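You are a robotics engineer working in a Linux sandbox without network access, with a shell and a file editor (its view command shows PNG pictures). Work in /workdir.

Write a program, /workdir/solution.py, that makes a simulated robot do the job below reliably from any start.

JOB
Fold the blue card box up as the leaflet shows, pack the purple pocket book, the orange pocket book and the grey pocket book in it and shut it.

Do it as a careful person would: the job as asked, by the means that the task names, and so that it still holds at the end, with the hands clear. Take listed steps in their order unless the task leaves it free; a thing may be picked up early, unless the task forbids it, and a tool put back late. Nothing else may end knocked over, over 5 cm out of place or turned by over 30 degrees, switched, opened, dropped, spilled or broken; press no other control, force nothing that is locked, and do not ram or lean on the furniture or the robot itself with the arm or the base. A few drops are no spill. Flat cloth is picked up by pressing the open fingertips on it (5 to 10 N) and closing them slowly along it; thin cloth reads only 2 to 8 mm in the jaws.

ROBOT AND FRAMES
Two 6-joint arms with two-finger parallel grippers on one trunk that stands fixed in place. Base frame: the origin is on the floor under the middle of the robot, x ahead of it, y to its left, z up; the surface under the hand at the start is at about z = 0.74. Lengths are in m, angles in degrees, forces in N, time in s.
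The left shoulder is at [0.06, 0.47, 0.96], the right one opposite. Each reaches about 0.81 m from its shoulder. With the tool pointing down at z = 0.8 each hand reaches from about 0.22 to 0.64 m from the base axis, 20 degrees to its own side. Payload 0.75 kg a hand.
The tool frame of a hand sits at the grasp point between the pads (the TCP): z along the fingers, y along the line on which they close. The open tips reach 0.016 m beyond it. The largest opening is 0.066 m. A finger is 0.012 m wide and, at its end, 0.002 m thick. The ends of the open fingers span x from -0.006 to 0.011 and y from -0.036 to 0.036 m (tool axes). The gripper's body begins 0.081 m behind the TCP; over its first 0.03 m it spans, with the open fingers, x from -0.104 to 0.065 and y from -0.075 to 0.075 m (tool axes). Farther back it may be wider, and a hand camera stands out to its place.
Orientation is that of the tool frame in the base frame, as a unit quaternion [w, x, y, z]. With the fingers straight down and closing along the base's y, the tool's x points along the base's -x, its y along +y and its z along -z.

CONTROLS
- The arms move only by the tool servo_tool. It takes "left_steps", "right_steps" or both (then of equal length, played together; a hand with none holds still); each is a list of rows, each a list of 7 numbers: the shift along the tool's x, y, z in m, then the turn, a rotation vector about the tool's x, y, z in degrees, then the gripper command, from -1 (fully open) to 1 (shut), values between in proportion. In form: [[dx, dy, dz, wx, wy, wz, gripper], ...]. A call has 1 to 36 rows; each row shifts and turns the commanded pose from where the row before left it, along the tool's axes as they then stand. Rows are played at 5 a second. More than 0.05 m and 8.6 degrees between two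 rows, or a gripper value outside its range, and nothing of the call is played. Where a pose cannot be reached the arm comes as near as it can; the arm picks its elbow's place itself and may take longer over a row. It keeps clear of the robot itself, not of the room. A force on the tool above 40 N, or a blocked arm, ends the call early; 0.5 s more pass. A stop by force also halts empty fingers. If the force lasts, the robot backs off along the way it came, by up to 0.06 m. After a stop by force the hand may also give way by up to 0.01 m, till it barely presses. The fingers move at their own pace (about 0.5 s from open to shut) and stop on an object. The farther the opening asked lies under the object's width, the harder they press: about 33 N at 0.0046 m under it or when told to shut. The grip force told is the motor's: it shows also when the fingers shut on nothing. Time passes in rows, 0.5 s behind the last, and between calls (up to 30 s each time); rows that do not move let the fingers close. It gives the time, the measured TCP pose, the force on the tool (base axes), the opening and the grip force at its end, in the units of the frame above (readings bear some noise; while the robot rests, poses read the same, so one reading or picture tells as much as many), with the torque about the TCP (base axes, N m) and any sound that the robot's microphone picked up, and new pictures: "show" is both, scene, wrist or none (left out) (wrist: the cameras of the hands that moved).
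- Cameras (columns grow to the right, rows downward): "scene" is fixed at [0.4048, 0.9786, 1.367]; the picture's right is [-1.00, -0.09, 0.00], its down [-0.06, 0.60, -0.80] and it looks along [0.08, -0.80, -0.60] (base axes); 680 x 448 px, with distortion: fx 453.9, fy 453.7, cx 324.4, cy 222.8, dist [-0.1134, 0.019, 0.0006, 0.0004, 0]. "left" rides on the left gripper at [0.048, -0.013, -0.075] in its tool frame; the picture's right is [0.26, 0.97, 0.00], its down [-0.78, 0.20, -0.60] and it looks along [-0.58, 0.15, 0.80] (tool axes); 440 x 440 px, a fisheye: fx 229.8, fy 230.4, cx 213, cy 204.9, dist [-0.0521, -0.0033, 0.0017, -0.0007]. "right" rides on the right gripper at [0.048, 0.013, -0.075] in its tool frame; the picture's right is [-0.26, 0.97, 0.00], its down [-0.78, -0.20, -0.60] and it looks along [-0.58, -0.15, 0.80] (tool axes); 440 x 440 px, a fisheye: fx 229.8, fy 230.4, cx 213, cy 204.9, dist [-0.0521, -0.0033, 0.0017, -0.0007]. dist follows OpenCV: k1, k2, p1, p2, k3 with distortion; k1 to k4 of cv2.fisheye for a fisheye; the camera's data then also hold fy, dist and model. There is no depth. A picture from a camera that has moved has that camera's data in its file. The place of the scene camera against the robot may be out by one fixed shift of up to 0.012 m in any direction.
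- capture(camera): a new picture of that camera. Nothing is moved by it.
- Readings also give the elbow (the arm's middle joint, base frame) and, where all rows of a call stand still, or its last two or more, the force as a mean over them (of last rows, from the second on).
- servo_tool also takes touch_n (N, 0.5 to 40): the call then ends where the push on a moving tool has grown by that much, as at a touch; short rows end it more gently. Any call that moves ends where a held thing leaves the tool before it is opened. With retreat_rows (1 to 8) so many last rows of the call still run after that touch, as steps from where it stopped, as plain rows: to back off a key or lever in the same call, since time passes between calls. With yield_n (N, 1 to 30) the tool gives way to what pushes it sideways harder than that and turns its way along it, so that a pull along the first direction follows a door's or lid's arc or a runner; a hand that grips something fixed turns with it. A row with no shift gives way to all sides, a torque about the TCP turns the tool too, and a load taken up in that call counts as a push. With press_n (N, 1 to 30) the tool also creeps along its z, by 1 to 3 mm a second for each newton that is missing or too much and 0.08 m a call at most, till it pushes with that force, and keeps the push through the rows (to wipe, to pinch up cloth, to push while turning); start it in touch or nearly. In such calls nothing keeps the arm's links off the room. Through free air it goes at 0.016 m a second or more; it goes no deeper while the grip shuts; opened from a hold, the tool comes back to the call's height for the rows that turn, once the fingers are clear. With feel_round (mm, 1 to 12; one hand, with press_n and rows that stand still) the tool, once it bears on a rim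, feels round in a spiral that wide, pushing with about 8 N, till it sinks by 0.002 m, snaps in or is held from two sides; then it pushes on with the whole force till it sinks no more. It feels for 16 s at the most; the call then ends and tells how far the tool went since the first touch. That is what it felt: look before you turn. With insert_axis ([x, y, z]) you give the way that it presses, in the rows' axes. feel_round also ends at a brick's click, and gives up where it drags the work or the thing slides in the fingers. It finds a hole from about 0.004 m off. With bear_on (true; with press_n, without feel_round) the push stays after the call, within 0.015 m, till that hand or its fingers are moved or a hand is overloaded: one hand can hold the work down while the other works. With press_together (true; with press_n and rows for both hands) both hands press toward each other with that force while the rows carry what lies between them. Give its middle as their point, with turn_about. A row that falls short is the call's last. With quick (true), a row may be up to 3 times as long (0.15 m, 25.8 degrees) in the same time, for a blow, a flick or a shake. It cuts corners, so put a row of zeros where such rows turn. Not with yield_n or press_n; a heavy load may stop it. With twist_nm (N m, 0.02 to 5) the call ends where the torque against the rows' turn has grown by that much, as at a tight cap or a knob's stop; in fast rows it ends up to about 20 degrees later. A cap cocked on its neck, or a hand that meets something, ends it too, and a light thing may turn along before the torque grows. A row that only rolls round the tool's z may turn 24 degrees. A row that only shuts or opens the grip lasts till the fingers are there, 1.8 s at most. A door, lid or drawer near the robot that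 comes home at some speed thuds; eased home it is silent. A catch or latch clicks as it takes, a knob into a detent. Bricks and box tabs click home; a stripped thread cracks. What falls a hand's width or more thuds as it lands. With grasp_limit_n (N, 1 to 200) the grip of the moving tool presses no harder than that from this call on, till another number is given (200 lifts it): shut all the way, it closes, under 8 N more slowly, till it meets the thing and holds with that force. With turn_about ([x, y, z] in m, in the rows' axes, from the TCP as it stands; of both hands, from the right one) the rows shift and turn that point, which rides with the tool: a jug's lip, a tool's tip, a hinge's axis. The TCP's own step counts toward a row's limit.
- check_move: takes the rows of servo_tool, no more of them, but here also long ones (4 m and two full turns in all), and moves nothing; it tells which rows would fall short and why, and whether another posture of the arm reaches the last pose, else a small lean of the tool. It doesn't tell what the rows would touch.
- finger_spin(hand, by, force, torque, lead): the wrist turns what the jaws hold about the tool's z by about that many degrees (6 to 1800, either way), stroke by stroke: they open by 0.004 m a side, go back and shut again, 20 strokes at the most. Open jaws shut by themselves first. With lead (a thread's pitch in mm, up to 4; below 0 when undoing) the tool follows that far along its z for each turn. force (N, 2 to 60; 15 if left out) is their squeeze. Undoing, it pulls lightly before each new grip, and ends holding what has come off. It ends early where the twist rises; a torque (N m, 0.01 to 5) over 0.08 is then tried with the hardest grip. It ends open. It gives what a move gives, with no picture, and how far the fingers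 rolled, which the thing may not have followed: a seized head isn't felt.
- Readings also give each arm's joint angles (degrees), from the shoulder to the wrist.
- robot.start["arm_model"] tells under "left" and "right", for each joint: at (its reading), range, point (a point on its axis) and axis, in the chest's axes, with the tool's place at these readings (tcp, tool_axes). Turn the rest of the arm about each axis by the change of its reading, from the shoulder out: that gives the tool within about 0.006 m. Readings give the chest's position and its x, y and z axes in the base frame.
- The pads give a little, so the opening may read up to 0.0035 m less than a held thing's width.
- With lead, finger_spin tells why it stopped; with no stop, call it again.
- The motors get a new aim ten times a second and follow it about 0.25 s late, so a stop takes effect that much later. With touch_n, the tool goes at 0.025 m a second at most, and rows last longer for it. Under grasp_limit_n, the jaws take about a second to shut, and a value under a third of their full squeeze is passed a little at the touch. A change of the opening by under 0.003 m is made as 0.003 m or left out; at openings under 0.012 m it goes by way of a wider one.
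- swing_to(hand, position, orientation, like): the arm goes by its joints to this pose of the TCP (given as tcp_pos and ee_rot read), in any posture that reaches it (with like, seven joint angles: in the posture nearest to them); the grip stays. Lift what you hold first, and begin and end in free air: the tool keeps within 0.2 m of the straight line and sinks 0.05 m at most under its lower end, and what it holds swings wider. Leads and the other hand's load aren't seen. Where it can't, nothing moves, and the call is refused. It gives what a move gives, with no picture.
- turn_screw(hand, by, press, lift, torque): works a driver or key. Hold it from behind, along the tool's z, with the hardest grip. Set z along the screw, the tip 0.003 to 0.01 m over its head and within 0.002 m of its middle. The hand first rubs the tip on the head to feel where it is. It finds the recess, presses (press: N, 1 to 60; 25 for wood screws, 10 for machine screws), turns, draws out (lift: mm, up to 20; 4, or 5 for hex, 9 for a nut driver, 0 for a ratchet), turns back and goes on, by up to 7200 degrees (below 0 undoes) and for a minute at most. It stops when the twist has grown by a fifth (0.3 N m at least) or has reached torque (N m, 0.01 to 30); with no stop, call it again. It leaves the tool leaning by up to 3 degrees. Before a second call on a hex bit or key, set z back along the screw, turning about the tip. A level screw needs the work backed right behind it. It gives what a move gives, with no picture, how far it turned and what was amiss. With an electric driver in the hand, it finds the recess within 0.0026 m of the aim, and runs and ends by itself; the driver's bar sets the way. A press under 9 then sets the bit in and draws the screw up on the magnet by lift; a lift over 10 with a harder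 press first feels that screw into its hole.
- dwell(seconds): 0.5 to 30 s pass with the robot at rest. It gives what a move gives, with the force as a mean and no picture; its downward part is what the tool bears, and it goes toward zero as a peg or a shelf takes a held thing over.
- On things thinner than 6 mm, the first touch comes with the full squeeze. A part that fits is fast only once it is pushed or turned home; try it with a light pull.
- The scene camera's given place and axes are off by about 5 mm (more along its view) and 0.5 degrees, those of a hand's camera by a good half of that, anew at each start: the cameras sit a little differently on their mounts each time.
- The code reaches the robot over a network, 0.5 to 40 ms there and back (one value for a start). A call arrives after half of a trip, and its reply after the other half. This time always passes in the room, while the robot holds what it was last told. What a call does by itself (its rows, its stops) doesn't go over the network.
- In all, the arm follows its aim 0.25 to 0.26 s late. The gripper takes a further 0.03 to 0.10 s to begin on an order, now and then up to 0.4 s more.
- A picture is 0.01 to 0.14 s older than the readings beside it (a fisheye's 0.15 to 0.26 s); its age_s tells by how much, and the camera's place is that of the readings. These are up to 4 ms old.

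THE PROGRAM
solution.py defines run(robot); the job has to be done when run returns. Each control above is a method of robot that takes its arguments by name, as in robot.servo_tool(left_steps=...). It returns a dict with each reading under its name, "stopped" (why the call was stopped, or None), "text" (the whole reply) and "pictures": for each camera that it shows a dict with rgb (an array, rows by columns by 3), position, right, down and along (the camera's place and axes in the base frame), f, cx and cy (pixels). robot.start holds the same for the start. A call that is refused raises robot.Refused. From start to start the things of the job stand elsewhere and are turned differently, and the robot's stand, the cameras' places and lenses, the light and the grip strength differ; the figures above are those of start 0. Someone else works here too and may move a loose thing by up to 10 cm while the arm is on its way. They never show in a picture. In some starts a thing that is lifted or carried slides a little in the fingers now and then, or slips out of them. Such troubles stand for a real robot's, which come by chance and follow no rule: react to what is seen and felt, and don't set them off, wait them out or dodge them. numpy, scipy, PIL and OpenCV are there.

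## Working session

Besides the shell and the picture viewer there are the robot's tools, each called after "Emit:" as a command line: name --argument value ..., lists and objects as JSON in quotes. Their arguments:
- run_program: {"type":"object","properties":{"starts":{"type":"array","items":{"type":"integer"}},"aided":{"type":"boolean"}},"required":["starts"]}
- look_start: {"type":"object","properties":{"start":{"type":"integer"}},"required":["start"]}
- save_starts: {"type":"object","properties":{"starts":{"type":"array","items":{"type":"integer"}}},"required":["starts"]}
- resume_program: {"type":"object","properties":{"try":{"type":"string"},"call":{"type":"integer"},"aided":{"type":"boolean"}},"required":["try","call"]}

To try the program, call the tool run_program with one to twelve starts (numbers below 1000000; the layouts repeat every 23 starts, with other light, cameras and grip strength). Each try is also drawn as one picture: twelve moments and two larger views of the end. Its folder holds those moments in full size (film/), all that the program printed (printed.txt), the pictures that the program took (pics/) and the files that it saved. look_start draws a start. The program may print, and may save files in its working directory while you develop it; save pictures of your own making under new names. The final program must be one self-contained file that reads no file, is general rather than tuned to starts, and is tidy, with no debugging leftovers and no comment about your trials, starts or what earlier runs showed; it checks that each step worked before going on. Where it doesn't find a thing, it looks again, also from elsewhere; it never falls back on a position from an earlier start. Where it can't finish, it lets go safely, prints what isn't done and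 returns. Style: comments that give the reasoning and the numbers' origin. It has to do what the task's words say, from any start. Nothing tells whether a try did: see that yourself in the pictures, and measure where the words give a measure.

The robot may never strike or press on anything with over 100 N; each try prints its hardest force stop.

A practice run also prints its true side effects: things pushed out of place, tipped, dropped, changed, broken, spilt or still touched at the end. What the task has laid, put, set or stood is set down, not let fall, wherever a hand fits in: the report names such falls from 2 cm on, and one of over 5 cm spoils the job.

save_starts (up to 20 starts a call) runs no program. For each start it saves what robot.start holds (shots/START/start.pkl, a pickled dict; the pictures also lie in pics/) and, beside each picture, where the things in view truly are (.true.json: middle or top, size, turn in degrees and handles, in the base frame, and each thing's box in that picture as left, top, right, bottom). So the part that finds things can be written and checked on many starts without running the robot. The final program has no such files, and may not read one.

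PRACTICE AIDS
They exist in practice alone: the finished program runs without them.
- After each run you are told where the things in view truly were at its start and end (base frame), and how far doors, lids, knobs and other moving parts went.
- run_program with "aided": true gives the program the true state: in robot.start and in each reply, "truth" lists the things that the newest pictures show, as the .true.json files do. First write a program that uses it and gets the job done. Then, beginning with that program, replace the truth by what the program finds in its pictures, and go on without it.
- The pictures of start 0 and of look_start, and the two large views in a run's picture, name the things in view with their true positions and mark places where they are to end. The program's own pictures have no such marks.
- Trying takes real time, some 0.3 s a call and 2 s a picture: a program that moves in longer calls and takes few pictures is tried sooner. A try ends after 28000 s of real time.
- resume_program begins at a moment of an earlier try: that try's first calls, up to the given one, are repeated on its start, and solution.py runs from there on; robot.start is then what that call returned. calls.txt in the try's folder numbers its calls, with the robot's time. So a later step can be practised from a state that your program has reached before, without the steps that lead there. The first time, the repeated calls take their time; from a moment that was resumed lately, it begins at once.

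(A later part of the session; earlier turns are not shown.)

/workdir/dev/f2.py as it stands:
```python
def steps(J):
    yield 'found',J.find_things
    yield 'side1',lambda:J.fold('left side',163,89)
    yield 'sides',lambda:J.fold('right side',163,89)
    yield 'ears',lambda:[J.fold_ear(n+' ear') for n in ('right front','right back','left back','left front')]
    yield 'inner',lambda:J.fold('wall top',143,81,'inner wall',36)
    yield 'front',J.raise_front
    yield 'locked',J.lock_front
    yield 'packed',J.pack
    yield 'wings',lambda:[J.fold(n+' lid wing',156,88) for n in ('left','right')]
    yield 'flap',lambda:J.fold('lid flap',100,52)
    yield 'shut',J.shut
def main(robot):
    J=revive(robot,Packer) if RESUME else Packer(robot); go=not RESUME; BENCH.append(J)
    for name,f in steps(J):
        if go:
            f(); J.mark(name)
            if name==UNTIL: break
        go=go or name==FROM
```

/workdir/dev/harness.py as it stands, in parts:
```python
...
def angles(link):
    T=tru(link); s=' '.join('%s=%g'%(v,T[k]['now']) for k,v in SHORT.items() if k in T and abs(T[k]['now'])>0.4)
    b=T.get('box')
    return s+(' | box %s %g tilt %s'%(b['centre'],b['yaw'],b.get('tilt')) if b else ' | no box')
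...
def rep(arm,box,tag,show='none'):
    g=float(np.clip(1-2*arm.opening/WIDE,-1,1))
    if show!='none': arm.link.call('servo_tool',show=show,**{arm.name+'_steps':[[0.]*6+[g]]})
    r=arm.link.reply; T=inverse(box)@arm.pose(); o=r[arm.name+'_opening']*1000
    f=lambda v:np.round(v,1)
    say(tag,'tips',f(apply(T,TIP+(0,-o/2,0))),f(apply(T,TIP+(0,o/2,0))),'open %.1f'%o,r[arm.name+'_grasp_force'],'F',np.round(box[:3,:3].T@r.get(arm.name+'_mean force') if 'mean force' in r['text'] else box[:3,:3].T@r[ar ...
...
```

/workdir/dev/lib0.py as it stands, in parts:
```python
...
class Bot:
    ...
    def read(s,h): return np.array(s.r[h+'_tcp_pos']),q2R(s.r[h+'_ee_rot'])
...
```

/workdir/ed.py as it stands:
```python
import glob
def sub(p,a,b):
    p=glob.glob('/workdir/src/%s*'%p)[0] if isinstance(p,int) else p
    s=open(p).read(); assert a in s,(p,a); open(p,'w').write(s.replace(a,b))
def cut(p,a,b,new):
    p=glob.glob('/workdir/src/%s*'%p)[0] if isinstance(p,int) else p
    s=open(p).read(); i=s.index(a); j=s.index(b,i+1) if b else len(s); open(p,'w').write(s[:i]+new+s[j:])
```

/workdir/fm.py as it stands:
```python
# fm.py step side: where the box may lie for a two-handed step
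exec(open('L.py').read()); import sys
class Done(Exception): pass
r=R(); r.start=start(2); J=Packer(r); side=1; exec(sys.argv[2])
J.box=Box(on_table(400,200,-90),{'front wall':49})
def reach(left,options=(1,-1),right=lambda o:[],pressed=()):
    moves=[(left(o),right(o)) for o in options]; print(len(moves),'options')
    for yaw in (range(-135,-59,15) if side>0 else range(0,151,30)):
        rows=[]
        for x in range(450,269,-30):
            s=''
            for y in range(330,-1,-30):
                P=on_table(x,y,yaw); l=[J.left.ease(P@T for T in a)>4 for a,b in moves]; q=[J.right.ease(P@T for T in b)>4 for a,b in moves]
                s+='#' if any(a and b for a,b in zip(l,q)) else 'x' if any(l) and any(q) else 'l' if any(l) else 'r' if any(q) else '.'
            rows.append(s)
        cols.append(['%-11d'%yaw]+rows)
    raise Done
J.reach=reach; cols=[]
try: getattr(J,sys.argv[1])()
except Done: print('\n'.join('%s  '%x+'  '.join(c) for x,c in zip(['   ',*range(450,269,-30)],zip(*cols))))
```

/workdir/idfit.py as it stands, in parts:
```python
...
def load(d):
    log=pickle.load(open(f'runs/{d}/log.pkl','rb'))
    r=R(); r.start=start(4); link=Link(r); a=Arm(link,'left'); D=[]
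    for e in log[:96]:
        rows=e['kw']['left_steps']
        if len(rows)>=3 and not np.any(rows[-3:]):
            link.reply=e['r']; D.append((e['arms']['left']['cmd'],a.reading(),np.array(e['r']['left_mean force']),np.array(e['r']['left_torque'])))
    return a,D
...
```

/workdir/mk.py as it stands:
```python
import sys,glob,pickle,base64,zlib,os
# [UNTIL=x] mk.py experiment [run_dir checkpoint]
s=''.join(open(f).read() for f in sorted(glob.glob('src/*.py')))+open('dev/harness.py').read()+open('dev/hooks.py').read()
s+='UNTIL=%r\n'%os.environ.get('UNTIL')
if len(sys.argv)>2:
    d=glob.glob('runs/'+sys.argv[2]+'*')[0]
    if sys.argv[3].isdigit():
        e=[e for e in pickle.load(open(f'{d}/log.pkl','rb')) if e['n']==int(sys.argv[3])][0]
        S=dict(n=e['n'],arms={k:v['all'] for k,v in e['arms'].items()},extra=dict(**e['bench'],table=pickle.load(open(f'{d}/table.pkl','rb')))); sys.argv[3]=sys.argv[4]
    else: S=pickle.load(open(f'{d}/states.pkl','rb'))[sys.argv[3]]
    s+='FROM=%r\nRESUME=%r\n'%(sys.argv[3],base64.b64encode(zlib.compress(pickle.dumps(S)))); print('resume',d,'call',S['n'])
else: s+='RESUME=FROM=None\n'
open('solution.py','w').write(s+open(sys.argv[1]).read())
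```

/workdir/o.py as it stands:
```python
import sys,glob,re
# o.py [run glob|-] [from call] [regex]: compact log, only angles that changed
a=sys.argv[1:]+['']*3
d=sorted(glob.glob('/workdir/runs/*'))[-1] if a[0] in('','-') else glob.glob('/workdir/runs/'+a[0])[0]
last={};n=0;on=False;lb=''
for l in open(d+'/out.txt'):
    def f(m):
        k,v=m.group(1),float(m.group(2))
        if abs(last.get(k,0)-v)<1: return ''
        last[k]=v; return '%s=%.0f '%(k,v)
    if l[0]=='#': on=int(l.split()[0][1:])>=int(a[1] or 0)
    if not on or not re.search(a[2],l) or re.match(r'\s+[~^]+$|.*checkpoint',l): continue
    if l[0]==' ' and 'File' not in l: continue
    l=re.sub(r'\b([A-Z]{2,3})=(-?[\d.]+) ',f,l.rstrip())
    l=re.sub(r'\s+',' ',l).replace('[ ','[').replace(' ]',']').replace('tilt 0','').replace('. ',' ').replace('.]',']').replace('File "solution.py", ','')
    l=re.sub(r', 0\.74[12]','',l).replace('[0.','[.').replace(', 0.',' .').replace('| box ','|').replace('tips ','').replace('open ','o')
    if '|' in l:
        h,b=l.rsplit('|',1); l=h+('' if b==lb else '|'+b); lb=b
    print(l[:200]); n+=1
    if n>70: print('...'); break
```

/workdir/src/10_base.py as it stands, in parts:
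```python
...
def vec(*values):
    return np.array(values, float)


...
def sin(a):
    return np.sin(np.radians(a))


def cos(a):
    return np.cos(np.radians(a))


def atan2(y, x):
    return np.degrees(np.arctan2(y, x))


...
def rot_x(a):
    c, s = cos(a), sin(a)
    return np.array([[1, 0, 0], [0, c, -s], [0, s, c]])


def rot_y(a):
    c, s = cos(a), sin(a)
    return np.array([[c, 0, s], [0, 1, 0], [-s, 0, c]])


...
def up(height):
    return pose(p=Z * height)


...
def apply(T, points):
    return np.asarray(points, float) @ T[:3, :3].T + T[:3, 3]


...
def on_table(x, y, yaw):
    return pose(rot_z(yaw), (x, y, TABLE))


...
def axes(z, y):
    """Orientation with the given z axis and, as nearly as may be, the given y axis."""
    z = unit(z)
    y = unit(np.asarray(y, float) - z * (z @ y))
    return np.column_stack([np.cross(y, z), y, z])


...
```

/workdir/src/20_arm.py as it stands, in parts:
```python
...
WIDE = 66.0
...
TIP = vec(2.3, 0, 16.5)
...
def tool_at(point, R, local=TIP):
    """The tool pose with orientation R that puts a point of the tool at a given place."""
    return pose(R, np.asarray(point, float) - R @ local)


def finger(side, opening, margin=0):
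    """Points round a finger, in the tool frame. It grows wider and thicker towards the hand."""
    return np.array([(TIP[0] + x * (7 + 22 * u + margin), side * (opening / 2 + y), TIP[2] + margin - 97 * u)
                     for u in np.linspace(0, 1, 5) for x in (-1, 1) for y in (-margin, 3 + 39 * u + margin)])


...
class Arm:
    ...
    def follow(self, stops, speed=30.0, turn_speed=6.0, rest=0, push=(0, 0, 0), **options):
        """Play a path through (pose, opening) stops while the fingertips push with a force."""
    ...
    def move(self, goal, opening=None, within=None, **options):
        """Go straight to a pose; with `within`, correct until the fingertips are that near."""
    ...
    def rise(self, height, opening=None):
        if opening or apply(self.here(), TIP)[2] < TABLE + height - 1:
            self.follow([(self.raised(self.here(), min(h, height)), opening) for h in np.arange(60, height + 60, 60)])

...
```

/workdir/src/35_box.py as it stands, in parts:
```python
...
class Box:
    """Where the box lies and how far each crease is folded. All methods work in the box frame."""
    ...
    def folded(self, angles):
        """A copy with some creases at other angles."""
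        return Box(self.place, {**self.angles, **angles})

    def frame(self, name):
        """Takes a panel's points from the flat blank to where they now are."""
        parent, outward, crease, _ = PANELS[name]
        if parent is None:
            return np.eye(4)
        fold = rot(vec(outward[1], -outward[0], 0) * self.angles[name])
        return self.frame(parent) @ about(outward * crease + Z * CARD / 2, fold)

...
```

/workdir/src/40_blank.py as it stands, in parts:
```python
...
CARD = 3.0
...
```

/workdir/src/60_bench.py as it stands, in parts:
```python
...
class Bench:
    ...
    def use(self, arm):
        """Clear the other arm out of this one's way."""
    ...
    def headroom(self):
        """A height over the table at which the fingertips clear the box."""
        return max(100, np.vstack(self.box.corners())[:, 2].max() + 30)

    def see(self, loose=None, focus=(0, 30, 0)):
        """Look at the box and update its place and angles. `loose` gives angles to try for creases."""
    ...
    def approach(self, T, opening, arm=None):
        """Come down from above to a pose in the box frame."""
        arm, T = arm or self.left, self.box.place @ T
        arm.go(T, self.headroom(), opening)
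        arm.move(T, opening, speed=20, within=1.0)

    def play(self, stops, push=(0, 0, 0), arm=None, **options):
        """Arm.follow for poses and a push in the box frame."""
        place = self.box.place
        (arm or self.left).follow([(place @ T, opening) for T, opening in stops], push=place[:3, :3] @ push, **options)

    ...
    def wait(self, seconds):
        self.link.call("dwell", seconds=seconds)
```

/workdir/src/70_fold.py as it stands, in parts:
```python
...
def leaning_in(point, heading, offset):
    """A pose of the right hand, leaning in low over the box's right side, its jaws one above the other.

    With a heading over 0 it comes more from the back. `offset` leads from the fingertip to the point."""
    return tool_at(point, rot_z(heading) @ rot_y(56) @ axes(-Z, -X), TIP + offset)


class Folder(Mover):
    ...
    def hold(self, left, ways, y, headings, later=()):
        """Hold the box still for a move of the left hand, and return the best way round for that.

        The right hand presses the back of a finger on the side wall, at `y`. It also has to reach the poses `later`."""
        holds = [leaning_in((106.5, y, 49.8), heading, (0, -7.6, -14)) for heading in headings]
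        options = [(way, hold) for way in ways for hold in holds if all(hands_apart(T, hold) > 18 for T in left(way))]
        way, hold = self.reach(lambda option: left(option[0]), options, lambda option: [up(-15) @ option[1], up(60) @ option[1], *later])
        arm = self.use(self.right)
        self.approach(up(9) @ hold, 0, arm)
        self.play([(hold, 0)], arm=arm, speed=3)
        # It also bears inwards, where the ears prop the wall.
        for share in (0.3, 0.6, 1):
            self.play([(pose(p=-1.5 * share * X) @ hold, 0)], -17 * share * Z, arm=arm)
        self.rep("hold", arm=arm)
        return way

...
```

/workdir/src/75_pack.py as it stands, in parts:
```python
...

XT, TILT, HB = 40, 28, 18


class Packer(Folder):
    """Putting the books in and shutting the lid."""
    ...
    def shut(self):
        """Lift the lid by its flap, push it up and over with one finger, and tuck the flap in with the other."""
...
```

```bash
cd /workdir && python3 o.py '075*' 730 | head -24 | cut -c1-170; ls runs/075*/; grep -n "def shut" -A42 runs/075*/solution.py 2>/dev/null | cut -c1-190
```

```text
#730 see 0.96 148 err [.2 2] 0.3 lbe+2 iw+2 fl-3 LS=91 RS=90 LBE=89 RBE=88 WT=91 IW=88 FL=55 LW=92 RW=92 |[.326 .236] -85 
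#730 slide [358.47 235.93] -85
#742 see 0.97 175 err [.1 2.4] 0.2 lbe+2 wt-2 iw+3 FW=89 |[.356 .235] -85 
#752 hold [94.5 -14.8 48.8] [94.5 -14.8 48.8] o0.0 5.5 F [1 1 16] RS=91 |[.356 .234] -85 
#761 lift [101.8 81.4 107.3] [99.6 81.5 107.3] o2.2 15.6 F [8 8 -7] RBE=89 BW=67 LID=-1 |[.355 .235] -85 
#772 behind [.9 153.2 58.1] [1 219 58.2] o65.8 0.1 F [1 2 0] BW=31 
#773 push [-2.1 31.6 139.4] [-2 97.6 140] o66.0 0.7 F [5 6 -1] BW=72 LID=8 
#774 push [-1 -63.6 115.2] [-0.7 2.3 116.3] o66.0 0.4 F [4 6 2] RBE=90 BW=90 LID=42 
#776 over [-1.5 -49.4 130.9] [-1.6 -1.2 111.3] o52.0 0.1 F [-4 -4 3] LID=46 
#777 tuck 55 [-0.7 -45.8 126.9] [-0.5 -0.8 114.1] o46.8 0.3 F [4 5 -0] FL=59 
#778 tuck 65 [-0.5 -45.2 123] [-0.2 -1.9 114.3] o44.2 0.5 F [4 4 1] FL=66 
#779 tuck 75 [-0.5 -43.9 119.3] [-0.1 -2.8 114.3] o41.4 0.7 F [4 4 0] LID=47 FL=73 
#780 tuck 85 [-0.6 -42.4 115.8] [-0.1 -1 114.2] o41.4 0.9 F [4 4 0] BW=86 LID=52 FL=75 
#781 tuck 95 [-0.5 -38.8 113.3] [-0.2 -2.3 114.7] o36.6 0.6 F [3 2 2] BW=81 LID=58 FL=77 
#782 tuck 103 [-0.4 -35.8 110.5] [-0.3 -2.2 113.8] o33.8 0.6 F [3 2 2] BW=79 LID=60 FL=82 
#783 free [.9 -35.2 111.8] [1 -1.6 115.4] o33.8 0.7 F [1 1 1] BW=80 LID=59 FL=78 |[.358 .234] -85 
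#784 down 147 [1 -44 94.8] [1.2 -11.1 103.7] o34.0 1.4 F [4 2 0] BW=83 LID=64 FL=82 LW=90 RW=90 
#785 down 155 [2 -48.6 78.7] [2.1 -17.3 91.9] o34.0 1.7 F [0 -1 4] BW=84 LID=71 FL=78 |[.362 .233] -85 
#786 down 160 [2.4 -50.3 68.9] [2.6 -20.6 84.7] o33.6 0.3 F [1 -0 2] LID=75 FL=76 |[.363 .233] -85 
#787 down 163 [2.4 -50.8 63.2] [2.6 -22 80.5] o33.6 0.7 F [-0 -0 2] BW=86 LID=77 FL=75 |[.364 .233] -84 
#788 down 166 [4.3 -50 61.5] [4.4 -22.3 80.6] o33.6 0.0 F [-2 -4 16] |[.366 .233] -84 
#789 o[1.5 -59.9 50.5] [1.8 -22.1 76.4] o45.8 0.2 F [0 -0 3] LID=79 FL=66 |[.367 .233] -85 
#790 upright [-0.7 -66.9 73.6] [-0.4 -23.9 74] o43.0 0.6 F [-5 -4 2] BW=88 FL=56 
#791 home [0 -69.3 64.7] [.1 -26.5 64.9] o42.8 0.0 F [0 1 4] BW=90 LID=82 
calls.txt
film
film.png
log.pkl
out.txt
pics
printed.txt
solution.py
states.pkl
table.pkl
1662:    def shut(self):
1663-        """Lift the lid by a wing, then push it up, over and home with one finger."""
1664-        arm, side = self.left, self.near_side()
1665-        wing = "right lid wing" if side > 0 else "left lid wing"
1666-
1667-        def lifting(way, angle, lift=0):
1668-            point = apply(self.box.folded({"back wall": angle, "lid": 0, wing: 92}).frame(wing), (side * 126, 172, CARD / 2))
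1669-            return tool_at(point + lift * Z, rot_x(0.3 * angle) @ rot_y(-2 * side) @ axes(-Z, way * X))
1670-
1671-        def tool(way, rear, lean=0, opening=WIDE):
1672-            return tool_at(rear, rot_x(lean) @ axes(-Z, way * Y), TIP + Y * way * opening / 2), opening
1673-
1674-        def pushing(way, angle, back=0):
1675-            wall = min(0.89 * angle, 90)
1676-            ridge = apply(self.box.folded({"back wall": wall, "lid": angle - wall}).frame("lid"), (0, 230, 0))
1677-            return tool(way, ridge - 27 * vec(0, cos(max(angle, 90)), sin(max(angle, 90))) + back * Y)
1678-
1679-        def tucking(way, angle, flap, wider=0):
1680-            box = self.box.folded({"back wall": 90, "lid": angle - 90, "lid flap": flap})
1681-            rear, front = apply(box.frame("lid"), (0, 230 - 27, 0)), apply(box.frame("lid flap"), (0, 230 + 24, 0))
1682-            return tool(way, rear, atan2(*(rear - front)[:0:-1]), min(WIDE, np.linalg.norm(rear - front) + wider))
1683-
1684-        first, way = self.hold(lambda w: [lifting(w[0], 0, 70), lifting(w[0], 0), lifting(w[0], 70), up(60) @ pushing(w[1], 32, 12)[0],
1685-                                          pushing(w[1], 90)[0], tucking(w[1], 140, 42)[0], tucking(w[1], 166, 103)[0]],
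1686-                               [(a, b) for a in (1, -1) for b in (1, -1)], -28, (-50, -30, -10, 10))
1687-        self.approach(lifting(first, 0, 26), 28)
1688-        self.play([(lifting(first, 0), None)], speed=8)
1689-        self.play([(lifting(first, 0), 0)], rest=6, grasp_limit_n=14)
1690-        self.play([(lifting(first, angle), None) for angle in np.linspace(0, 70, 15)], speed=6)
1691-        self.rep("lift")
1692-        self.wait(4)
1693-        self.play([(lifting(first, angle), None) for angle in np.linspace(70, 36, 6)], speed=12)
1694-        self.box.angles["back wall"] = 32
1695-        self.let_go(arm)
1696-        self.approach(pushing(way, 32, 12)[0], WIDE)
1697-        self.rep("behind")
1698-        for angles in np.linspace(32, 138, 24).reshape(2, 12):
1699-            self.play([pushing(way, angle) for angle in angles], speed=7, grasp_limit_n=200)
1700-            self.rep("push")
1701-        self.play([tucking(way, 138, 42, 20)], turn_speed=3)
1702-        self.play([(tucking(way, 138, 42, wider)[0], tucking(way, 138, 42, wider + 3)[1]) for wider in range(16, -1, -4)])
1703-        self.rep("over")
1704-        for flap in (55, 65, 75, 85, 95, 103):
```

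```bash
cd /workdir && python3 - <<'EOF'
from ed import *
s=open('src/75_pack.py').read()
s=s.replace("XT, TILT, HB = 40, 28, 18\n\n\n","")
s=s[:s.index("    def shut(self):")]+'''    def raise_lid(self):
        """Lift the lid by its flap, then push it up and over with one finger. That creases it and the back wall."""
        def tool(way, rear, lean=0, opening=WIDE):
            return tool_at(rear + 40 * X, rot_x(lean) @ axes(-Z, way * Y), TIP + Y * way * opening / 2)

        def lifting(way, angle, back=0):
            lean = np.interp(angle, (0, 35, 70), (0, 0, 20))
            point = apply(self.box.folded({"back wall": angle, "lid": 0, "lid flap": 90 + lean - angle}).frame("lid flap"), (0, 249, 0))
            return tool(way, point + back * Y, lean, CARD)

        def pushing(way, angle, back=0):
            wall = min(0.89 * angle, 88)
            ridge = apply(self.box.folded({"back wall": wall, "lid": angle - wall}).frame("lid"), (0, 230, 0))
            return tool(way, ridge - 29 * vec(0, cos(max(angle, 90)), sin(max(angle, 90))) + back * Y)

        way = self.hold(lambda w: [up(60) @ lifting(w, 0, 12), lifting(w, 0, 12), lifting(w, 70), pushing(w, 90), pushing(w, 166)],
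                        (1, -1), -28, (-50, -30, -10, 10))
        self.approach(up(26) @ lifting(way, 0, 12), 50)
        self.play([(lifting(way, 0, 12), None)], speed=8)
        self.play([(lifting(way, 0, 12 * u), 14 + 36 * u) for u in np.linspace(1, 0, 8)])
        self.play([(lifting(way, 0), 0)], rest=3, grasp_limit_n=200)
        self.rep("grip")
        self.play([(lifting(way, angle), None) for angle in np.linspace(0, 70, 15)], speed=7)
        self.rep("lift")
        self.wait(4)
        self.play([(lifting(way, angle), None) for angle in np.linspace(70, 34, 6)], speed=12)
        self.box.angles["back wall"] = 32
        self.play([(lifting(way, 34), WIDE)], rest=2)
        self.play([(pushing(way, 32, 14), None)], speed=15)
        self.rep("behind")
        self.play([(pushing(way, angle), None) for angle in np.linspace(32, 136, 24)], speed=7)
        self.rep("push")
        here = self.right.here()
        self.right.follow([(up(6) @ here, None), (up(6) @ here @ up(-60), None)], speed=10)
        self.play([(pushing(way, angle), None) for angle in np.linspace(136, 166, 7)], speed=7)
        self.rep("down")
        self.wait(6)
        self.play([(pushing(way, angle), None) for angle in np.linspace(166, 86, 15)], speed=15)
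        self.rep("back")
        self.box.angles.update({"back wall": 50, "lid": 45})
        self.left.rise(self.headroom())

    def see_lid(self):
        self.see({"lid": np.arange(30, 60, 3), "back wall": np.arange(44, 57, 3)}, (0, -40, 0))

    def tuck(self):
        """Draw the lid down with a fingertip on its flap, and so bend the flap in behind the front wall."""
        def tool(way, y, z, lean=15):
            return tool_at((0, y, z), rot_x(lean) @ axes(-Z, way * Y), TIP - Y * way * WIDE / 2)

        def on_flap(way, u):
            # A push square to the flap first bends the lid's crease, until the wings meet the back ears
            # and lever the back wall up.
            course = {"back wall": (62, 79), "lid": (65, 61), "lid flap": (61, 70)}
            box = self.box.folded({name: np.interp(u, (0, 0.6, 1), (self.box.angles[name], *course[name])) for name in course})
            return tool(way, *apply(box.frame("lid flap"), (0, 256, 0))[1:])

        def backing(heading, off):
            return leaning_in((0, 69 + 6.5 * abs(cos(heading)) + off, 20), heading, (0, 0, 0))

        way, heading = self.reach(lambda o: [up(30) @ on_flap(o[0], 0), on_flap(o[0], 1), tool(o[0], -50, 54), tool(o[0], -60, 50, 0)],
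                                  [(way, heading) for way in (1, -1) for heading in (55, 75, 95)],
                                  lambda o: [up(60) @ backing(o[1], 70), backing(o[1], 45), backing(o[1], -5)])
        self.mark("placed")
        self.approach(backing(heading, 70), 0, self.use(self.right))
        self.right.move(self.box.place @ backing(heading, 45), within=1.0)
        self.approach(up(10) @ on_flap(way, 0), WIDE)
        for us in np.linspace(0, 1, 24).reshape(4, 6):
            self.play([(on_flap(way, u), None) for u in us], -2 * Z, speed=7)
            self.rep("over")
        self.play([(backing(heading, 0), 0)], arm=self.right, speed=6)
        self.rep("backed", arm=self.right)
        for y, z, force in ((-45, 101, 2), (-48, 92, 3), (-50, 83, 5), (-50, 74, 6), (-50, 64, 6), (-50, 54, 6)):
            self.play([(tool(way, y, z), None)], force * Y - 2 * Z, speed=4)
            self.rep("down")
        self.rep("backed", arm=self.right)
        for y, z, lean in ((-50, 54, 6), (-60, 54, 2), (-60, 54, -2), (-60, 54, -4)):
            self.play([(tool(way, y, z, lean), None)], -5 * Z, speed=3, turn_speed=2)
            self.rep("home")
        self.wait(3)
        self.play([(backing(heading, 70), 0)], arm=self.right, speed=15)
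        for z in (58, 64, 100):
            self.play([(tool(way, -60, z, -4), None)], speed=4)
            self.rep("up")
        for _ in range(3):
            self.wait(20)
            self.rep('later')
'''
open('src/75_pack.py','w').write(s)
s=open('dev/f2.py').read().replace("    yield 'shut',J.shut\n","    yield 'raised',J.raise_lid\n    yield 'seen',J.see_lid\n    yield 'shut',J.tuck\n")
open('dev/f2.py','w').write(s)
s=open('fm.py').read().replace("side=1; exec(sys.argv[2])\nJ.box=Box(on_table(400,200,-90),{'front wall':49})","YAWS=range(-135,-59,15)\nJ.box=Box(on_table(400,200,-90),{'front wall':49}); exec(sys.argv[2])").replace("(range(-135,-59,15) if side>0 else range(0,151,30))","YAWS")
open('fm.py','w').write(s)
EOF
python3 fm.py raise_lid "" ; python3 fm.py tuck "YAWS=range(-200,-89,20); J.box.angles.update({'back wall':50,'lid':45,'lid flap':55})"
```

```text
8 options
     -135         -120         -105         -90          -75          -60        
450  ......rrrrrr  ......rrrrrr  ...rrrrrrrrr  ...rrrrrrrrr  ...rrrrrrrrr  ....rrrrrrrr
420  ......rrrrrr  ..r..rrrrrrr  ..rrrrrrrrrr  ..rrrrrrrrrr  ...rrrrrrrrr  l....rrrrrrr
390  l...........  .....rrrrrrr  ..rrrrrrrrrr  ..rrrrrrrrrr  ll.rrrrrrrrr  llll##rrrrrr
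360  ll..........  ll......rrrr  l#rrrrrrrrrr  ll#rrrrrrrrr  ll###rrrrrrr  lll#####rrrr
330  lll.........  lll.........  llllrrrrrrrr  ll###rrrrrrr  ll#####rrrrr  ll#######rrr
300  llll........  llll........  lllll.......  l#####rrrrrr  l#######rrrr  ll#########r
270  ............  ............  ............  .rrrrrrrrrrr  .rrrrrrrrrrr  l###########
6 options
     -200         -180         -160         -140         -120         -100       
450  llll#####rrr  lllll###rrrr  lllll###rrrr  llllllll.rrr  llllllll....  llllllll....
420  lllll#####rr  llll#####rrr  llll#####rrr  lllllll##rrr  lllllllll...  lllllllll...
390  llll######rr  llll######rr  llll######rr  llllll####rr  llllllllll..  llllllllll..
360  lllll######r  llll#######r  llll######rr  lllll#####rr  llllllllll#r  lllllllllll.
330  lllll#######  lll########r  llll#######r  llll#######r  lllllllll##r  llllllllllll
300  llllllllllll  lll#########  lll#########  llll########  lllllll#####  llllllllllll
270  llllllllllll  ll##########  ll##########  lll#########  llllll######  ...........r
```

```bash
cd /workdir && python3 mk.py dev/f2.py 075 flap
```

```text
resume runs/075_start2 call 730
```

Emit:
resume_program --try "075_start2" --call 730 --aided true

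```text
start 2: the program ran to its end; ended at 1530 s after 87 calls; force stops 0; side effects: book box lid is still touched; book box flap is still touched; picture: runs/077_start2/film.png
truly, at the start (base frame, m): blue card box middle [0.442, 0.254, 0.741], turned -82.0 degrees; purple pocket book middle [0.52, 0.003, 0.748], turned 72.0 degrees; blue card box inside top [0.443, 0.254, 0.743], turned -82.0 degrees; orange pocket book middle [0.408, -0.166, 0.748], turned 148.0 degrees; grey pocket book middle [0.356, 0.0, 0.748], turned -76.0 degrees; letter i block middle [0.285, -0.087, 0.752], turned -82.0 degrees; blue card box right front ear middle [0.371, 0.112, 0.741], turned to -0.0 degrees (shut 90.0, open 0.0); blue card box right side middle [0.46, 0.125, 0.741], turned to 0.0 degrees (shut 90.0, open 0.0); blue card box wall top middle [0.327, 0.238, 0.741], turned to -0.0 degrees (shut 90.0, open 0.0); blue card box front wall middle [0.354, 0.242, 0.741], turned to -0.0 degrees (shut 90.0, open 0.0); blue card box inner wall middle [0.301, 0.234, 0.741], turned to -0.0 degrees (shut 90.0, open 0.0); blue card box left front ear middle [0.335, 0.371, 0.741], turned to -0.0 degrees (shut 90.0, open 0.0); letter r block middle [0.523, -0.24, 0.752], turned -90.0 degrees; blue card box right back ear middle [0.547, 0.137, 0.741], turned to 0.0 degrees (shut 90.0, open 0.0); blue card box left side middle [0.424, 0.384, 0.741], turned to 0.0 degrees (shut 90.0, open 0.0); blue card box back wall middle [0.529, 0.266, 0.741], turned to -0.0 degrees (shut 90.0, open 0.0)
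truly, at the end (base frame, m): blue card box middle [0.322, 0.212, 0.741], turned -144.0 degrees; purple pocket book middle [0.387, 0.24, 0.751], turned -147.0 degrees; blue card box inside top [0.323, 0.211, 0.743], turned -144.0 degrees; orange pocket book middle [0.28, 0.168, 0.751], turned 33.0 degrees; grey pocket book middle [0.332, 0.206, 0.751], turned 33.0 degrees; blue card box lid flap middle [0.319, 0.216, 0.89], turned to 67.5 degrees (shut 90.0, open 0.0); blue card box lid middle [0.347, 0.178, 0.841], turned to 37.2 degrees (shut 90.0, open 0.0); blue card box wall top middle [0.286, 0.262, 0.789], turned to 92.7 degrees (shut 90.0, open 0.0); blue card box right lid wing middle [0.255, 0.131, 0.835], turned to 90.0 degrees (shut 90.0, open 0.0); blue card box left lid wing middle [0.42, 0.251, 0.835], turned to 90.3 degrees (shut 90.0, open 0.0); blue card box back wall middle [0.362, 0.158, 0.765], turned to 81.4 degrees (shut 90.0, open 0.0); blue card box inner wall middle [0.288, 0.259, 0.766], turned to 86.5 degrees (shut 90.0, open 0.0); blue card box front wall middle [0.284, 0.264, 0.766], turned to 89.4 degrees (shut 90.0, open 0.0); blue card box right back ear middle [0.294, 0.116, 0.765], turned to 89.2 degrees (shut 90.0, open 0.0); blue card box left back ear middle [0.422, 0.21, 0.765], turned to 89.6 degrees (shut 90.0, open 0.0); blue card box right side middle [0.236, 0.15, 0.766], turned to 91.1 degrees (shut 90.0, open 0.0)
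truly, parts that move: blue card box right front ear turns from 90 (shut) to 0 (open) degrees: -0 at the start, -0 to -0 on the way, -0 at the end; blue card box right side turns from 90 (shut) to 0 (open) degrees: 0 at the start, 0 to 91.1 on the way, 91.1 at the end; blue card box wall top turns from 90 (shut) to 0 (open) degrees: -0 at the start, -0 to 92.7 on the way, 92.7 at the end; blue card box front wall turns from 90 (shut) to 0 (open) degrees: -0 at the start, -0 to 89.6 on the way, 89.4 at the end; blue card box inner wall turns from 90 (shut) to 0 (open) degrees: -0 at the start, -0 to 88.1 on the way, 86.5 at the end; blue card box left front ear turns from 90 (shut) to 0 (open) degrees: -0 at the start, -0 to 89.6 on the way, 89.6 at the end; blue card box right back ear turns from 90 (shut) to 0 (open) degrees: 0 at the start, 0 to 90 on the way, 89.2 at the end; blue card box left side turns from 90 (shut) to 0 (open) degrees: 0 at the start, 0 to 90.6 on the way, 90.6 at the end
```

```bash
cd /workdir && python3 o.py - 730 | cut -c1-170
```

```text
#742 hold [90.1 -31 47.5] [90.1 -31 47.5] o0.0 6.4 F [5 -4 17] LS=91 RS=91 LFE=90 LBE=89 RBE=88 FW=89 WT=91 IW=88 RW=92 |[.326 .236] -85 
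#750 grip [39.5 230.9 25.8] [39.5 232.9 25.8] o2.0 29.5 F [4 7 0] FL=88 LW=92 |[.327 .236] -86 
#752 lift [37.5 116.8 176.9] [37.5 118.4 177.5] o1.8 29.9 F [5 7 -2] BW=60 LID=11 FL=40 |[.326 .236] -85 
#756 behind [39.4 156.4 58.2] [39 222.4 58.3] o66.0 0.1 F [2 1 2] BW=28 FL=55 
#758 push [40.5 -57.7 116.3] [39.7 8.3 117.2] o66.0 0.0 F [5 5 2] RBE=90 BW=90 LID=39 
#760 down [43.3 -68.5 90.5] [42.3 -2.2 94] o66.4 1.5 F [-10 -3 35] BW=83 LID=65 FL=50 RW=91 |[.322 .233] -84 
#762 back [39.2 20.9 138] [39.2 86.9 138.6] o66.0 0.1 F [-5 -4 -1] RBE=88 BW=53 LID=38 FL=53 |[.321 .232] -85 
#769 see 0.97 223 err [0 2.6] 0.4 iw+2 lid+3 LID=36 
#769 slide [341.8 187.86] -145
#781 see 0.95 209 err [-2.1 0.7] 0.1 lbe+2 wt-3 iw+4 bw-3 lid+4 WT=93 IW=86 BW=48 |[.341 .189] -143 
#795 over [-0.5 50.7 167.6] [-0.6 114.5 184.4] o66.0 0.1 F [-1 7 1] BW=55 LID=45 FL=59 
#796 over [-0.3 6.7 150.1] [-0.5 70.5 166.9] o66.0 0.0 F [-2 7 0] BW=64 LID=55 FL=61 
#797 over [-0.4 -20.9 130.3] [-0.5 42.7 147.3] o65.8 0.1 F [-0 7 1] LBE=92 BW=69 LID=59 FL=70 LW=91 
#798 over [-0.5 -40.2 113.4] [-0.6 23.5 130.4] o66.0 0.1 F [-1 7 -1] LBE=90 BW=74 LID=50 FL=56 
#799 backed [-2.8 75.6 20.3] [-2.8 75.6 20.3] o0.0 5.7 F [9 3 4] 
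#800 down [-0.8 -42.4 102.5] [-0.8 21.3 119.9] o66.0 0.1 F [-1 2 4] BW=76 LID=52 
#801 down [-0.7 -43.8 94.4] [-0.7 19.8 111.9] o66.0 0.1 F [0 1 4] BW=78 LID=54 
#802 down [-1.1 -43.8 86.6] [-0.9 19.6 104.9] o66.0 0.1 F [-0 3 4] BW=80 LID=55 
#803 down [-1.8 -42.3 79.1] [-1.7 21.1 97.5] o66.0 0.1 F [-1 0 4] BW=81 LID=56 
#804 down [-2.2 -39.8 71.4] [-2.1 23.4 90.4] o66.0 0.3 F [1 -1 11] BW=80 LID=61 FL=57 
#805 down [-2.5 -33.8 67.3] [-2.6 28.9 87.8] o66.0 0.2 F [1 -3 18] FL=67 |[.341 .189] -143 tilt 1
#805 backed [-2.8 75.1 20.3] [-2.8 75.1 20.3] o0.0 6.6 F [8 2 4] 
#806 home [-2.6 -26.8 77.8] [-2.7 37.9 91] o66.0 0.4 F [-0 -7 29] BW=78 |[.342 .188 .747] -143 tilt 5
#807 home [-2.6 -27.8 81.5] [-2.6 37.5 92.5] o66.2 1.1 F [1 -0 29] BW=75 LID=57 |[.341 .189] -143 
#808 home [-2.9 -23.9 86.4] [-2.7 41.8 94.1] o66.2 1.2 F [1 0 34] BW=72 
#809 home [-2.8 -20.9 87.8] [-2.7 45 94] o66.2 0.7 F [1 -0 35] BW=69 LID=58 
#812 up [-2.8 -22.6 89.5] [-2.8 43.4 94.8] o66.2 1.1 F [-0 8 27] LBE=89 BW=71 LID=56 |[.34 .19] -143 
#813 up [-2.7 -27.2 92.7] [-2.7 38.8 96.8] o66.2 0.7 F [-1 7 24] BW=77 LID=48 
#814 up [-0.6 -52.6 105] [-0.4 13.3 102] o66.0 0.1 F [-2 7 -1] LBE=90 BW=82 LID=37 |[.322 .212] -144 
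#815 later [-0.7 -52.7 105.1] [-0.4 13.2 102.1] o66.0 0.2 F [-1 6 -1] 
#816 later [-0.6 -52.7 105.1] [-0.4 13.2 102.1] o66.0 0.1 F [-1 6 -1] 
#817 later [-0.6 -52.7 105.1] [-0.4 13.2 102.1] o66.0 0.1 F [-1 6 -1] 
```

```bash
cd /workdir && python3 - <<'EOF'
exec(open('L.py').read())
import pickle
log={e['n']:e for e in pickle.load(open('runs/077_start2/log.pkl','rb'))}
for n in (758,759,760,761,803,804,805):
    e=log[n]; r=e['r']; P=e['bench']['box']['place'][:3,:3]
    print(n,e['control'],*[np.round(P.T@r[k],2) for k in ('left_contact_force','left_torque','right_contact_force','right_torque') if k in r])
EOF
ls runs/077*/pics runs/077*/film | tr '\n' ' '
```

```text
758 servo_tool [4.82 4.6  2.1 ] [-0.04  0.16  0.03] [ 3.42 -2.21 17.  ] [-0.24  0.06  0.04]
759 servo_tool [3.19 3.23 0.8 ] [ 0.04  0.18 -0.01] [-7.01  5.93 -4.4 ] [ 0.11 -0.07 -0.14]
760 servo_tool [-9.58 -2.78 34.7 ] [2.69 0.86 0.34] [-6.73  6.81 -3.6 ] [ 0.15 -0.11 -0.17]
761 dwell [-7.44 -1.26 29.4 ] [2.45 0.72 0.29] [-6.16  6.46 -3.8 ] [ 0.1  -0.11 -0.1 ]
803 servo_tool [-0.78  0.46  3.7 ] [-0.15 -0.02 -0.02] [7.69 2.13 2.7 ] [-0.09 -0.07  0.13]
804 servo_tool [ 0.57 -1.42 10.6 ] [ 0.2   0.01 -0.05] [8.51 3.89 3.6 ] [-0.12 -0.03  0.15]
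805 servo_tool [ 1.35 -2.88 17.7 ] [0.62 0.06 0.02] [8.33 2.15 3.9 ] [-0.11 -0.05  0.13]
runs/077_start2/film: 00_1301s.png 01_1301s.png 02_1372s.png 03_1372s.png 04_1372s.png 05_1444s.png 06_1444s.png 07_1530s.png 08_1530s.png 09_1530s.png 10_1530s.png 11_1530s.png  runs/077_start2/pics: 802_left.json 802_left.png 842_left.json 842_left.png 854_left.json 854_left.png 
```

```bash
cd /workdir && python3 - <<'EOF'
exec(open('L.py').read())
import pickle
log={e['n']:e for e in pickle.load(open('runs/077_start2/log.pkl','rb'))}
print(log[760]['r']['text'][:1100])
EOF
sed -n '757,763p' runs/077*/calls.txt | cut -c1-100
```

```text
clock: 1365.3
left_tcp_pos: [0.2961, 0.188, 0.8484]
left_ee_rot: [0.024, 0.697, 0.716, 0.028]
left_contact_force: [-3.6, 9.3, 34.7]
left_torque: [1.09, -2.6, 0.34]
left_opening: 0.0664
left_grasp_force: 1.5
left_joint angles: [52.0, 13.4, 0.0, 115.9, -4.8, 48.5, -33.4]
left_elbow: [0.1389, 0.3699, 1.2381]
right_tcp_pos: [0.3348, 0.0806, 0.8628]
right_ee_rot: [-0.057, -0.108, 0.862, 0.492]
right_contact_force: [6.2, 7.3, -3.6]
right_torque: [-0.1, -0.16, -0.17]
right_opening: 0.0
right_grasp_force: 5.5
right_joint angles: [50.6, 43.7, 0.0, 81.1, 79.8, 44.5, -20.6]
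right_elbow: [0.2191, -0.2771, 1.1361]
left joints allow a turn about the tool's z of: [140.0, -210.0]
chest position: [-0.0005, -0.0, 0.9599]
chest axes: [[1.0, 0.0, 0.0005], [0.0, 1.0, 0.0], [-0.0005, 0.0, 1.0]]
757 1358.4 s servo_tool
758 1360.1 s servo_tool
759 1362.2 s servo_tool
760 1365.3 s servo_tool
761 1371.8 s dwell
762 1375.3 s servo_tool
763 1376.8 s servo_tool
```

```bash
cd /workdir && cp src/75_pack.py v/pack_backstop.py && python3 - <<'EOF'
from ed import *
s=open('src/75_pack.py').read()
s=s[:s.index("    def raise_lid(self):")]+'''    def close_lid(self):
        """Lift the lid by its flap, push it up and over with one finger, and tuck the flap in with the other."""
        start = self.box.angles["back wall"] + self.box.angles["lid"]

        def tool(way, rear, lean, opening):
            # The hand works near the holding one, or it would turn the box, and leans away from it.
            return tool_at(rear + 68 * X, rot_x(lean) @ rot_y(-TILT) @ axes(-Z, way * Y), TIP + way * vec(5, opening / 2, 0)), opening

        def lifting(way, angle, back=0):
            lean = np.interp(angle, (35, 70), (0, 20))
            point = apply(self.box.folded({"back wall": angle, "lid": 0, "lid flap": 90 + lean - angle}).frame("lid flap"), (0, 249, 0))
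            return tool(way, point + back * Y, lean, CARD)[0]

        def pushing(way, angle, back=0, opening=WIDE):
            wall = min(0.89 * angle, 88)
            ridge = apply(self.box.folded({"back wall": wall, "lid": angle - wall}).frame("lid"), (0, 230, 0))
            return tool(way, ridge - 24 * vec(0, cos(max(angle, 90)), sin(max(angle, 90))) + back * Y, 0, opening)

        def tucking(way, wall, angle, flap, wider=0):
            box = self.box.folded({"back wall": wall, "lid": angle - wall, "lid flap": flap})
            rear, front = apply(box.frame("lid"), (0, 230 - 24, 0)), apply(box.frame("lid flap"), (0, 230 + 25, 0))
            return tool(way, rear, atan2(*(rear - front)[:0:-1]), min(WIDE, np.linalg.norm(rear - front) + wider))

        way = self.hold(lambda w: [up(60) @ lifting(w, 0, 12), lifting(w, 0, 12), lifting(w, 70), pushing(w, 90)[0],
                                   tucking(w, 88, 138, 42)[0], tucking(w, 85, 164, 99)[0]], (1, -1), -46, (-40, -20, 0, 20))
        self.approach(up(26) @ lifting(way, 0, 12), 50)
        self.play([(lifting(way, 0, 12), None)], speed=8)
        self.play([(lifting(way, 0, 12 * u), 14 + 36 * u) for u in np.linspace(1, 0, 8)])
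        self.play([(lifting(way, 0), 0)], rest=3, grasp_limit_n=200)
        self.rep("grip")
        self.play([(lifting(way, angle), None) for angle in np.linspace(0, 70, 15)], speed=7)
        self.rep("lift")
        self.wait(4)
        self.play([(lifting(way, angle), None) for angle in np.linspace(70, 32, 6)], speed=12)
        self.box.angles["back wall"] = 30
        self.play([(lifting(way, 32), WIDE)], rest=2)
        self.play([pushing(way, 30, 14)], speed=15)
        self.rep("behind")
        self.play([pushing(way, angle) for angle in np.linspace(30, 138, 24)], -2 * Y, speed=7)
        self.rep("push")
        self.play([tucking(way, 88, 138, 42, 20)], -2 * Y, turn_speed=3)
        # The jaws are quicker than the arm, so they follow it a row later.
        self.play([(tucking(way, 88, 138, 42, wider)[0], tucking(way, 88, 138, 42, wider + 3)[1]) for wider in range(16, -1, -4)], -2 * Y)
        self.rep("over")
        # Pushed at its flap, the lid draws back until the wings catch on the back ears.
        for wall, angle, flap, force in ((88, 150, 52, -1), (87, 152, 70, 2), (84, 153, 85, 4), (84, 155, 97, 6), (84.5, 159, 102, 6), (85, 164, 99, 6)):
            self.play([tucking(way, wall, angle, flap)], force * Y - Z, speed=4, turn_speed=3)
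            self.rep("tuck %d" % angle)
        self.play([pushing(way, 165, 0, 48)], -2 * Z, speed=4, turn_speed=3)
        self.rep("upright")
        here = self.right.here()
        self.right.follow([(up(2) @ here, None), (up(4) @ here @ up(-70), None)], speed=10)
        self.rep("free")
        for angle in (172, 177, 181):
            self.play([pushing(way, angle, 0, 48)], -4 * Z, speed=3)
            self.rep("home")
        self.wait(5)
        for lift in (4, 10, 40):
            self.play([(up(lift) @ pushing(way, 180, 0, 48)[0], None)], speed=3)
            self.rep("up")
        self.box.angles.update({"back wall": 90, "lid": 90})
        for _ in range(3):
            self.wait(20)
            self.rep('later')
TILT = 15
'''
open('src/75_pack.py','w').write(s)
sub(70,"-17 * share * Z","-20 * share * Z")
s=open('dev/f2.py').read().replace("    yield 'raised',J.raise_lid\n    yield 'seen',J.see_lid\n    yield 'shut',J.tuck\n","    yield 'shut',J.close_lid\n")
open('dev/f2.py','w').write(s)
EOF
python3 fm.py close_lid "YAWS=range(-120,-44,15)" ; python3 fm.py close_lid "YAWS=range(-120,-44,15);TILT=25"
```

```text
5 options
     -120         -105         -90          -75          -60          -45        
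450  ...rrrrrrrrr  ...rrrrrrrrr  ...rrrrrrrrr  ...rrrrrrrrr  ......rrrrrr  llllll....rr
420  .....rrrrrrr  ...rrrrrrrrr  ..rrrrrrrrrr  ...rrrrrrrrr  llll.rrrrrrr  llllllllxrrr
390  ......rrrrrr  ..rrrrrrrrrr  ..rrrrrrrrrr  ..rrrrrrrrrr  llllxx#rrrrr  lllllllxxxrr
360  .......rrrrr  ..rrrrrrrrrr  .rrrrrrrrrrr  .rr###rrrrrr  lllxx####rrr  llllllxxx#rr
330  ............  .rrrrrrrrrrr  .rrrrrrrrrrr  .rr####rrrrr  .lxx######rr  lllllxx####r
300  ............  ............  rrrrrrrrrrrr  .rrrrrrrrrrr  ..rrrrrrrrrr  llllxx#####r
270  ............  ............  ............  .rrrrrrrrrrr  .rrrrrrrrrrr  ...rrrrrrrrr
7 options
     -120         -105         -90          -75          -60          -45        
450  ...rrrrrrrrr  ...rrrrrrrrr  ...rrrrrrrrr  ...rrrrrrrrr  ....rrrrrrrr  ..lllllxxrrr
420  .....rrrrrrr  ...rrrrrrrrr  ..rrrrrrrrrr  ...rrrrrrrrr  ...rx#rrrrrr  ..lllxxx###r
390  ......rrrrrr  ..rrrrrrrrrr  .rrrrrrrrrrr  ..rrrrrrrrrr  ..rrr####rrr  ...lxxx####r
360  ll.....rrrrr  ..rrrrrrrrrr  .rrrrrrrrrrr  .rrrrrrrrrrr  ..rrr######r  ...lxx######
330  ............  .rrrrrrrrrrr  .rrrrrrrrrrr  .rrrrrr##rrr  ..rrr#######  ...rx#######
300  ............  ............  rrrrrrrrrrrr  .rrrrrrrrrrr  ..rrrrrrrrrr  ..rr########
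270  ............  ............  ............  .rrrrrrrrrrr  .rrrrrrrrrrr  ..rrrrrrrrrr
```

```bash
cd /workdir && python3 mk.py dev/f2.py 075 flap
```

```text
resume runs/075_start2 call 730
```

Emit:
resume_program --try "075_start2" --call 730 --aided true

```text
start 2: the program ran to its end; ended at 1469 s after 61 calls; force stops 0; side effects: book box flap is still touched; picture: runs/078_start2/film.png
truly, at the start (base frame, m): blue card box middle [0.442, 0.254, 0.741], turned -82.0 degrees; purple pocket book middle [0.52, 0.003, 0.748], turned 72.0 degrees; blue card box inside top [0.443, 0.254, 0.743], turned -82.0 degrees; orange pocket book middle [0.408, -0.166, 0.748], turned 148.0 degrees; grey pocket book middle [0.356, 0.0, 0.748], turned -76.0 degrees; letter i block middle [0.285, -0.087, 0.752], turned -82.0 degrees; blue card box right front ear middle [0.371, 0.112, 0.741], turned to -0.0 degrees (shut 90.0, open 0.0); blue card box right side middle [0.46, 0.125, 0.741], turned to 0.0 degrees (shut 90.0, open 0.0); blue card box wall top middle [0.327, 0.238, 0.741], turned to -0.0 degrees (shut 90.0, open 0.0); blue card box front wall middle [0.354, 0.242, 0.741], turned to -0.0 degrees (shut 90.0, open 0.0); blue card box inner wall middle [0.301, 0.234, 0.741], turned to -0.0 degrees (shut 90.0, open 0.0); blue card box left front ear middle [0.335, 0.371, 0.741], turned to -0.0 degrees (shut 90.0, open 0.0); letter r block middle [0.523, -0.24, 0.752], turned -90.0 degrees; blue card box right back ear middle [0.547, 0.137, 0.741], turned to 0.0 degrees (shut 90.0, open 0.0); blue card box left side middle [0.424, 0.384, 0.741], turned to 0.0 degrees (shut 90.0, open 0.0); blue card box back wall middle [0.529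, 0.266, 0.741], turned to -0.0 degrees (shut 90.0, open 0.0)
truly, at the end (base frame, m): blue card box middle [0.328, 0.225, 0.741], turned -76.0 degrees; purple pocket book middle [0.324, 0.295, 0.751], turned -79.0 degrees; blue card box inside top [0.33, 0.226, 0.743], turned -76.0 degrees; orange pocket book middle [0.352, 0.169, 0.751], turned 102.0 degrees; grey pocket book middle [0.336, 0.232, 0.751], turned 101.0 degrees; blue card box lid flap middle [0.271, 0.211, 0.833], turned to 30.8 degrees (shut 90.0, open 0.0); blue card box right lid wing middle [0.358, 0.128, 0.797], turned to 91.8 degrees (shut 90.0, open 0.0); blue card box right front ear middle [0.288, 0.136, 0.765], turned to 89.6 degrees (shut 90.0, open 0.0); blue card box wall top middle [0.269, 0.211, 0.789], turned to 92.3 degrees (shut 90.0, open 0.0); blue card box lid middle [0.342, 0.229, 0.813], turned to 72.2 degrees (shut 90.0, open 0.0); blue card box right side middle [0.354, 0.123, 0.766], turned to 91.2 degrees (shut 90.0, open 0.0); blue card box inner wall middle [0.273, 0.212, 0.766], turned to 86.8 degrees (shut 90.0, open 0.0); blue card box front wall middle [0.266, 0.21, 0.766], turned to 89.4 degrees (shut 90.0, open 0.0); blue card box right back ear middle [0.407, 0.164, 0.765], turned to 89.4 degrees (shut 90.0, open 0.0); blue card box back wall middle [0.393, 0.242, 0.766], turned to 84.7 degrees (shut 90.0, open 0.0); letter i block middle [0.285, -0.087, 0.752], turned -82.0 degrees
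truly, parts that move: blue card box right front ear turns from 90 (shut) to 0 (open) degrees: -0 at the start, -0 to 89.6 on the way, 89.6 at the end; blue card box right side turns from 90 (shut) to 0 (open) degrees: 0 at the start, 0 to 91.6 on the way, 91.2 at the end; blue card box wall top turns from 90 (shut) to 0 (open) degrees: -0 at the start, -0 to 92.3 on the way, 92.3 at the end; blue card box front wall turns from 90 (shut) to 0 (open) degrees: -0 at the start, -0 to 89.6 on the way, 89.4 at the end; blue card box inner wall turns from 90 (shut) to 0 (open) degrees: -0 at the start, -0 to 88.4 on the way, 86.8 at the end; blue card box left front ear turns from 90 (shut) to 0 (open) degrees: -0 at the start, -0 to 89.6 on the way, 89.6 at the end; blue card box right back ear turns from 90 (shut) to 0 (open) degrees: 0 at the start, 0 to 90 on the way, 89.4 at the end; blue card box left side turns from 90 (shut) to 0 (open) degrees: 0 at the start, 0 to 90.6 on the way, 90.6 at the end
```

```bash
cd /workdir && python3 o.py - 730 | cut -c1-170
```

```text
#730 slide [329.98 227.34] -75
#742 see 0.98 172 err [.4 2.6] 0.3 lbe+2 wt-2 iw+3 LS=91 RS=90 LBE=89 RBE=88 FW=89 WT=92 IW=87 LW=92 RW=92 |[.33 .227] -76 
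#754 hold [92.1 -42.5 47.8] [92.1 -42.5 47.8] o0.0 4.4 F [4 -3 22] 
#763 grip [72.3 229.7 25.6] [72.3 231.7 25.6] o2.0 29.9 F [4 6 -1] FL=89 |[.331 .227] -76 
#765 lift [71.2 115.5 176.7] [71.2 117.2 177.3] o1.8 29.4 F [6 5 -2] RS=92 RBE=89 BW=60 LID=11 FL=39 |[.33 .227] -75 
#769 behind [72.4 158.2 57.7] [72.3 223.8 57.8] o65.6 0.1 F [1 1 2] BW=28 LID=0 FL=55 |[.33 .227] -76 
#771 push [74.4 -68.3 117.3] [74.3 -2.3 117.7] o66.0 0.4 F [-0 2 4] LBE=90 RBE=90 BW=90 LID=44 |[.33 .227] -75 
#773 over [72.8 -48.9 133.2] [73.1 -1.8 115.8] o50.2 0.0 F [-4 -3 2] 
#774 tuck 150 [74 -58.7 105.7] [74.3 -13.5 103.1] o45.2 0.1 F [4 4 1] LID=56 FL=61 
#775 tuck 152 [74.7 -55.7 93.4] [74.6 -13.7 99.3] o42.4 0.0 F [4 1 2] BW=90 LID=60 FL=78 RW=96 
#776 tuck 153 [75 -46.7 87.6] [74.8 -12.2 97.9] o36.0 1.5 F [-0 -3 7] BW=83 LID=67 FL=91 |[.33 .227] -76 
#777 tuck 155 [75.2 -42.2 82] [74.9 -11.8 96.4] o33.6 0.8 F [-1 -3 6] FL=105 
#778 tuck 159 [76.3 -40.4 75.7] [75.8 -11.7 94] o34.0 2.9 F [-1 -3 11] LID=68 FL=112 
#779 tuck 164 [76.9 -40.6 69.8] [76.3 -12.6 90.4] o34.8 4.8 F [-2 -4 16] LID=70 FL=113 RW=98 
#780 upright [73.7 -62.8 78.7] [73.3 -16.6 79.6] o46.2 1.2 F [-4 -0 2] BW=88 LID=74 FL=62 RW=108 
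#781 free [74.7 -67 79.4] [74.5 -17.8 79.9] o49.2 0.3 F [-2 0 3] BW=89 LID=72 RW=92 |[.33 .226] -75 
#782 home [72.6 -74.8 64.9] [72.9 -25.6 65.2] o49.2 0.8 F [2 1 4] BW=90 LID=81 FL=60 |[.328 .226] -76 
#783 home [73 -75.1 58.7] [73.1 -26.3 58.9] o48.8 0.1 F [-1 0 9] LID=85 FL=38 
#784 home [73.3 -73.5 54.6] [73.2 -24.6 55] o49.0 0.1 F [-3 1 12] BW=88 LID=90 FL=10 
#786 up [74.1 -74.1 58] [74.3 -25.1 58.3] o49.0 0.4 F [-2 -0 -4] LID=87 FL=26 
#787 up [74.4 -73.3 64] [74.5 -24.1 64.6] o49.2 0.5 F [-1 -0 -4] LID=83 
#788 up [75.1 -74.8 93.5] [75.4 -25.8 93.9] o49.0 0.0 F [1 1 -5] BW=85 LID=72 FL=30 
#789 later [75.1 -74.8 93.5] [75.4 -25.8 93.9] o49.0 0.0 F [-0 0 -4] 
#790 later [75.2 -74.8 93.7] [75.5 -25.8 94] o49.0 0.1 F [-0 0 -4] |[.328 .225] -76 
#791 later [75.2 -74.8 93.7] [75.5 -25.8 94.1] o49.0 0.1 F [-0 0 -4] 
```

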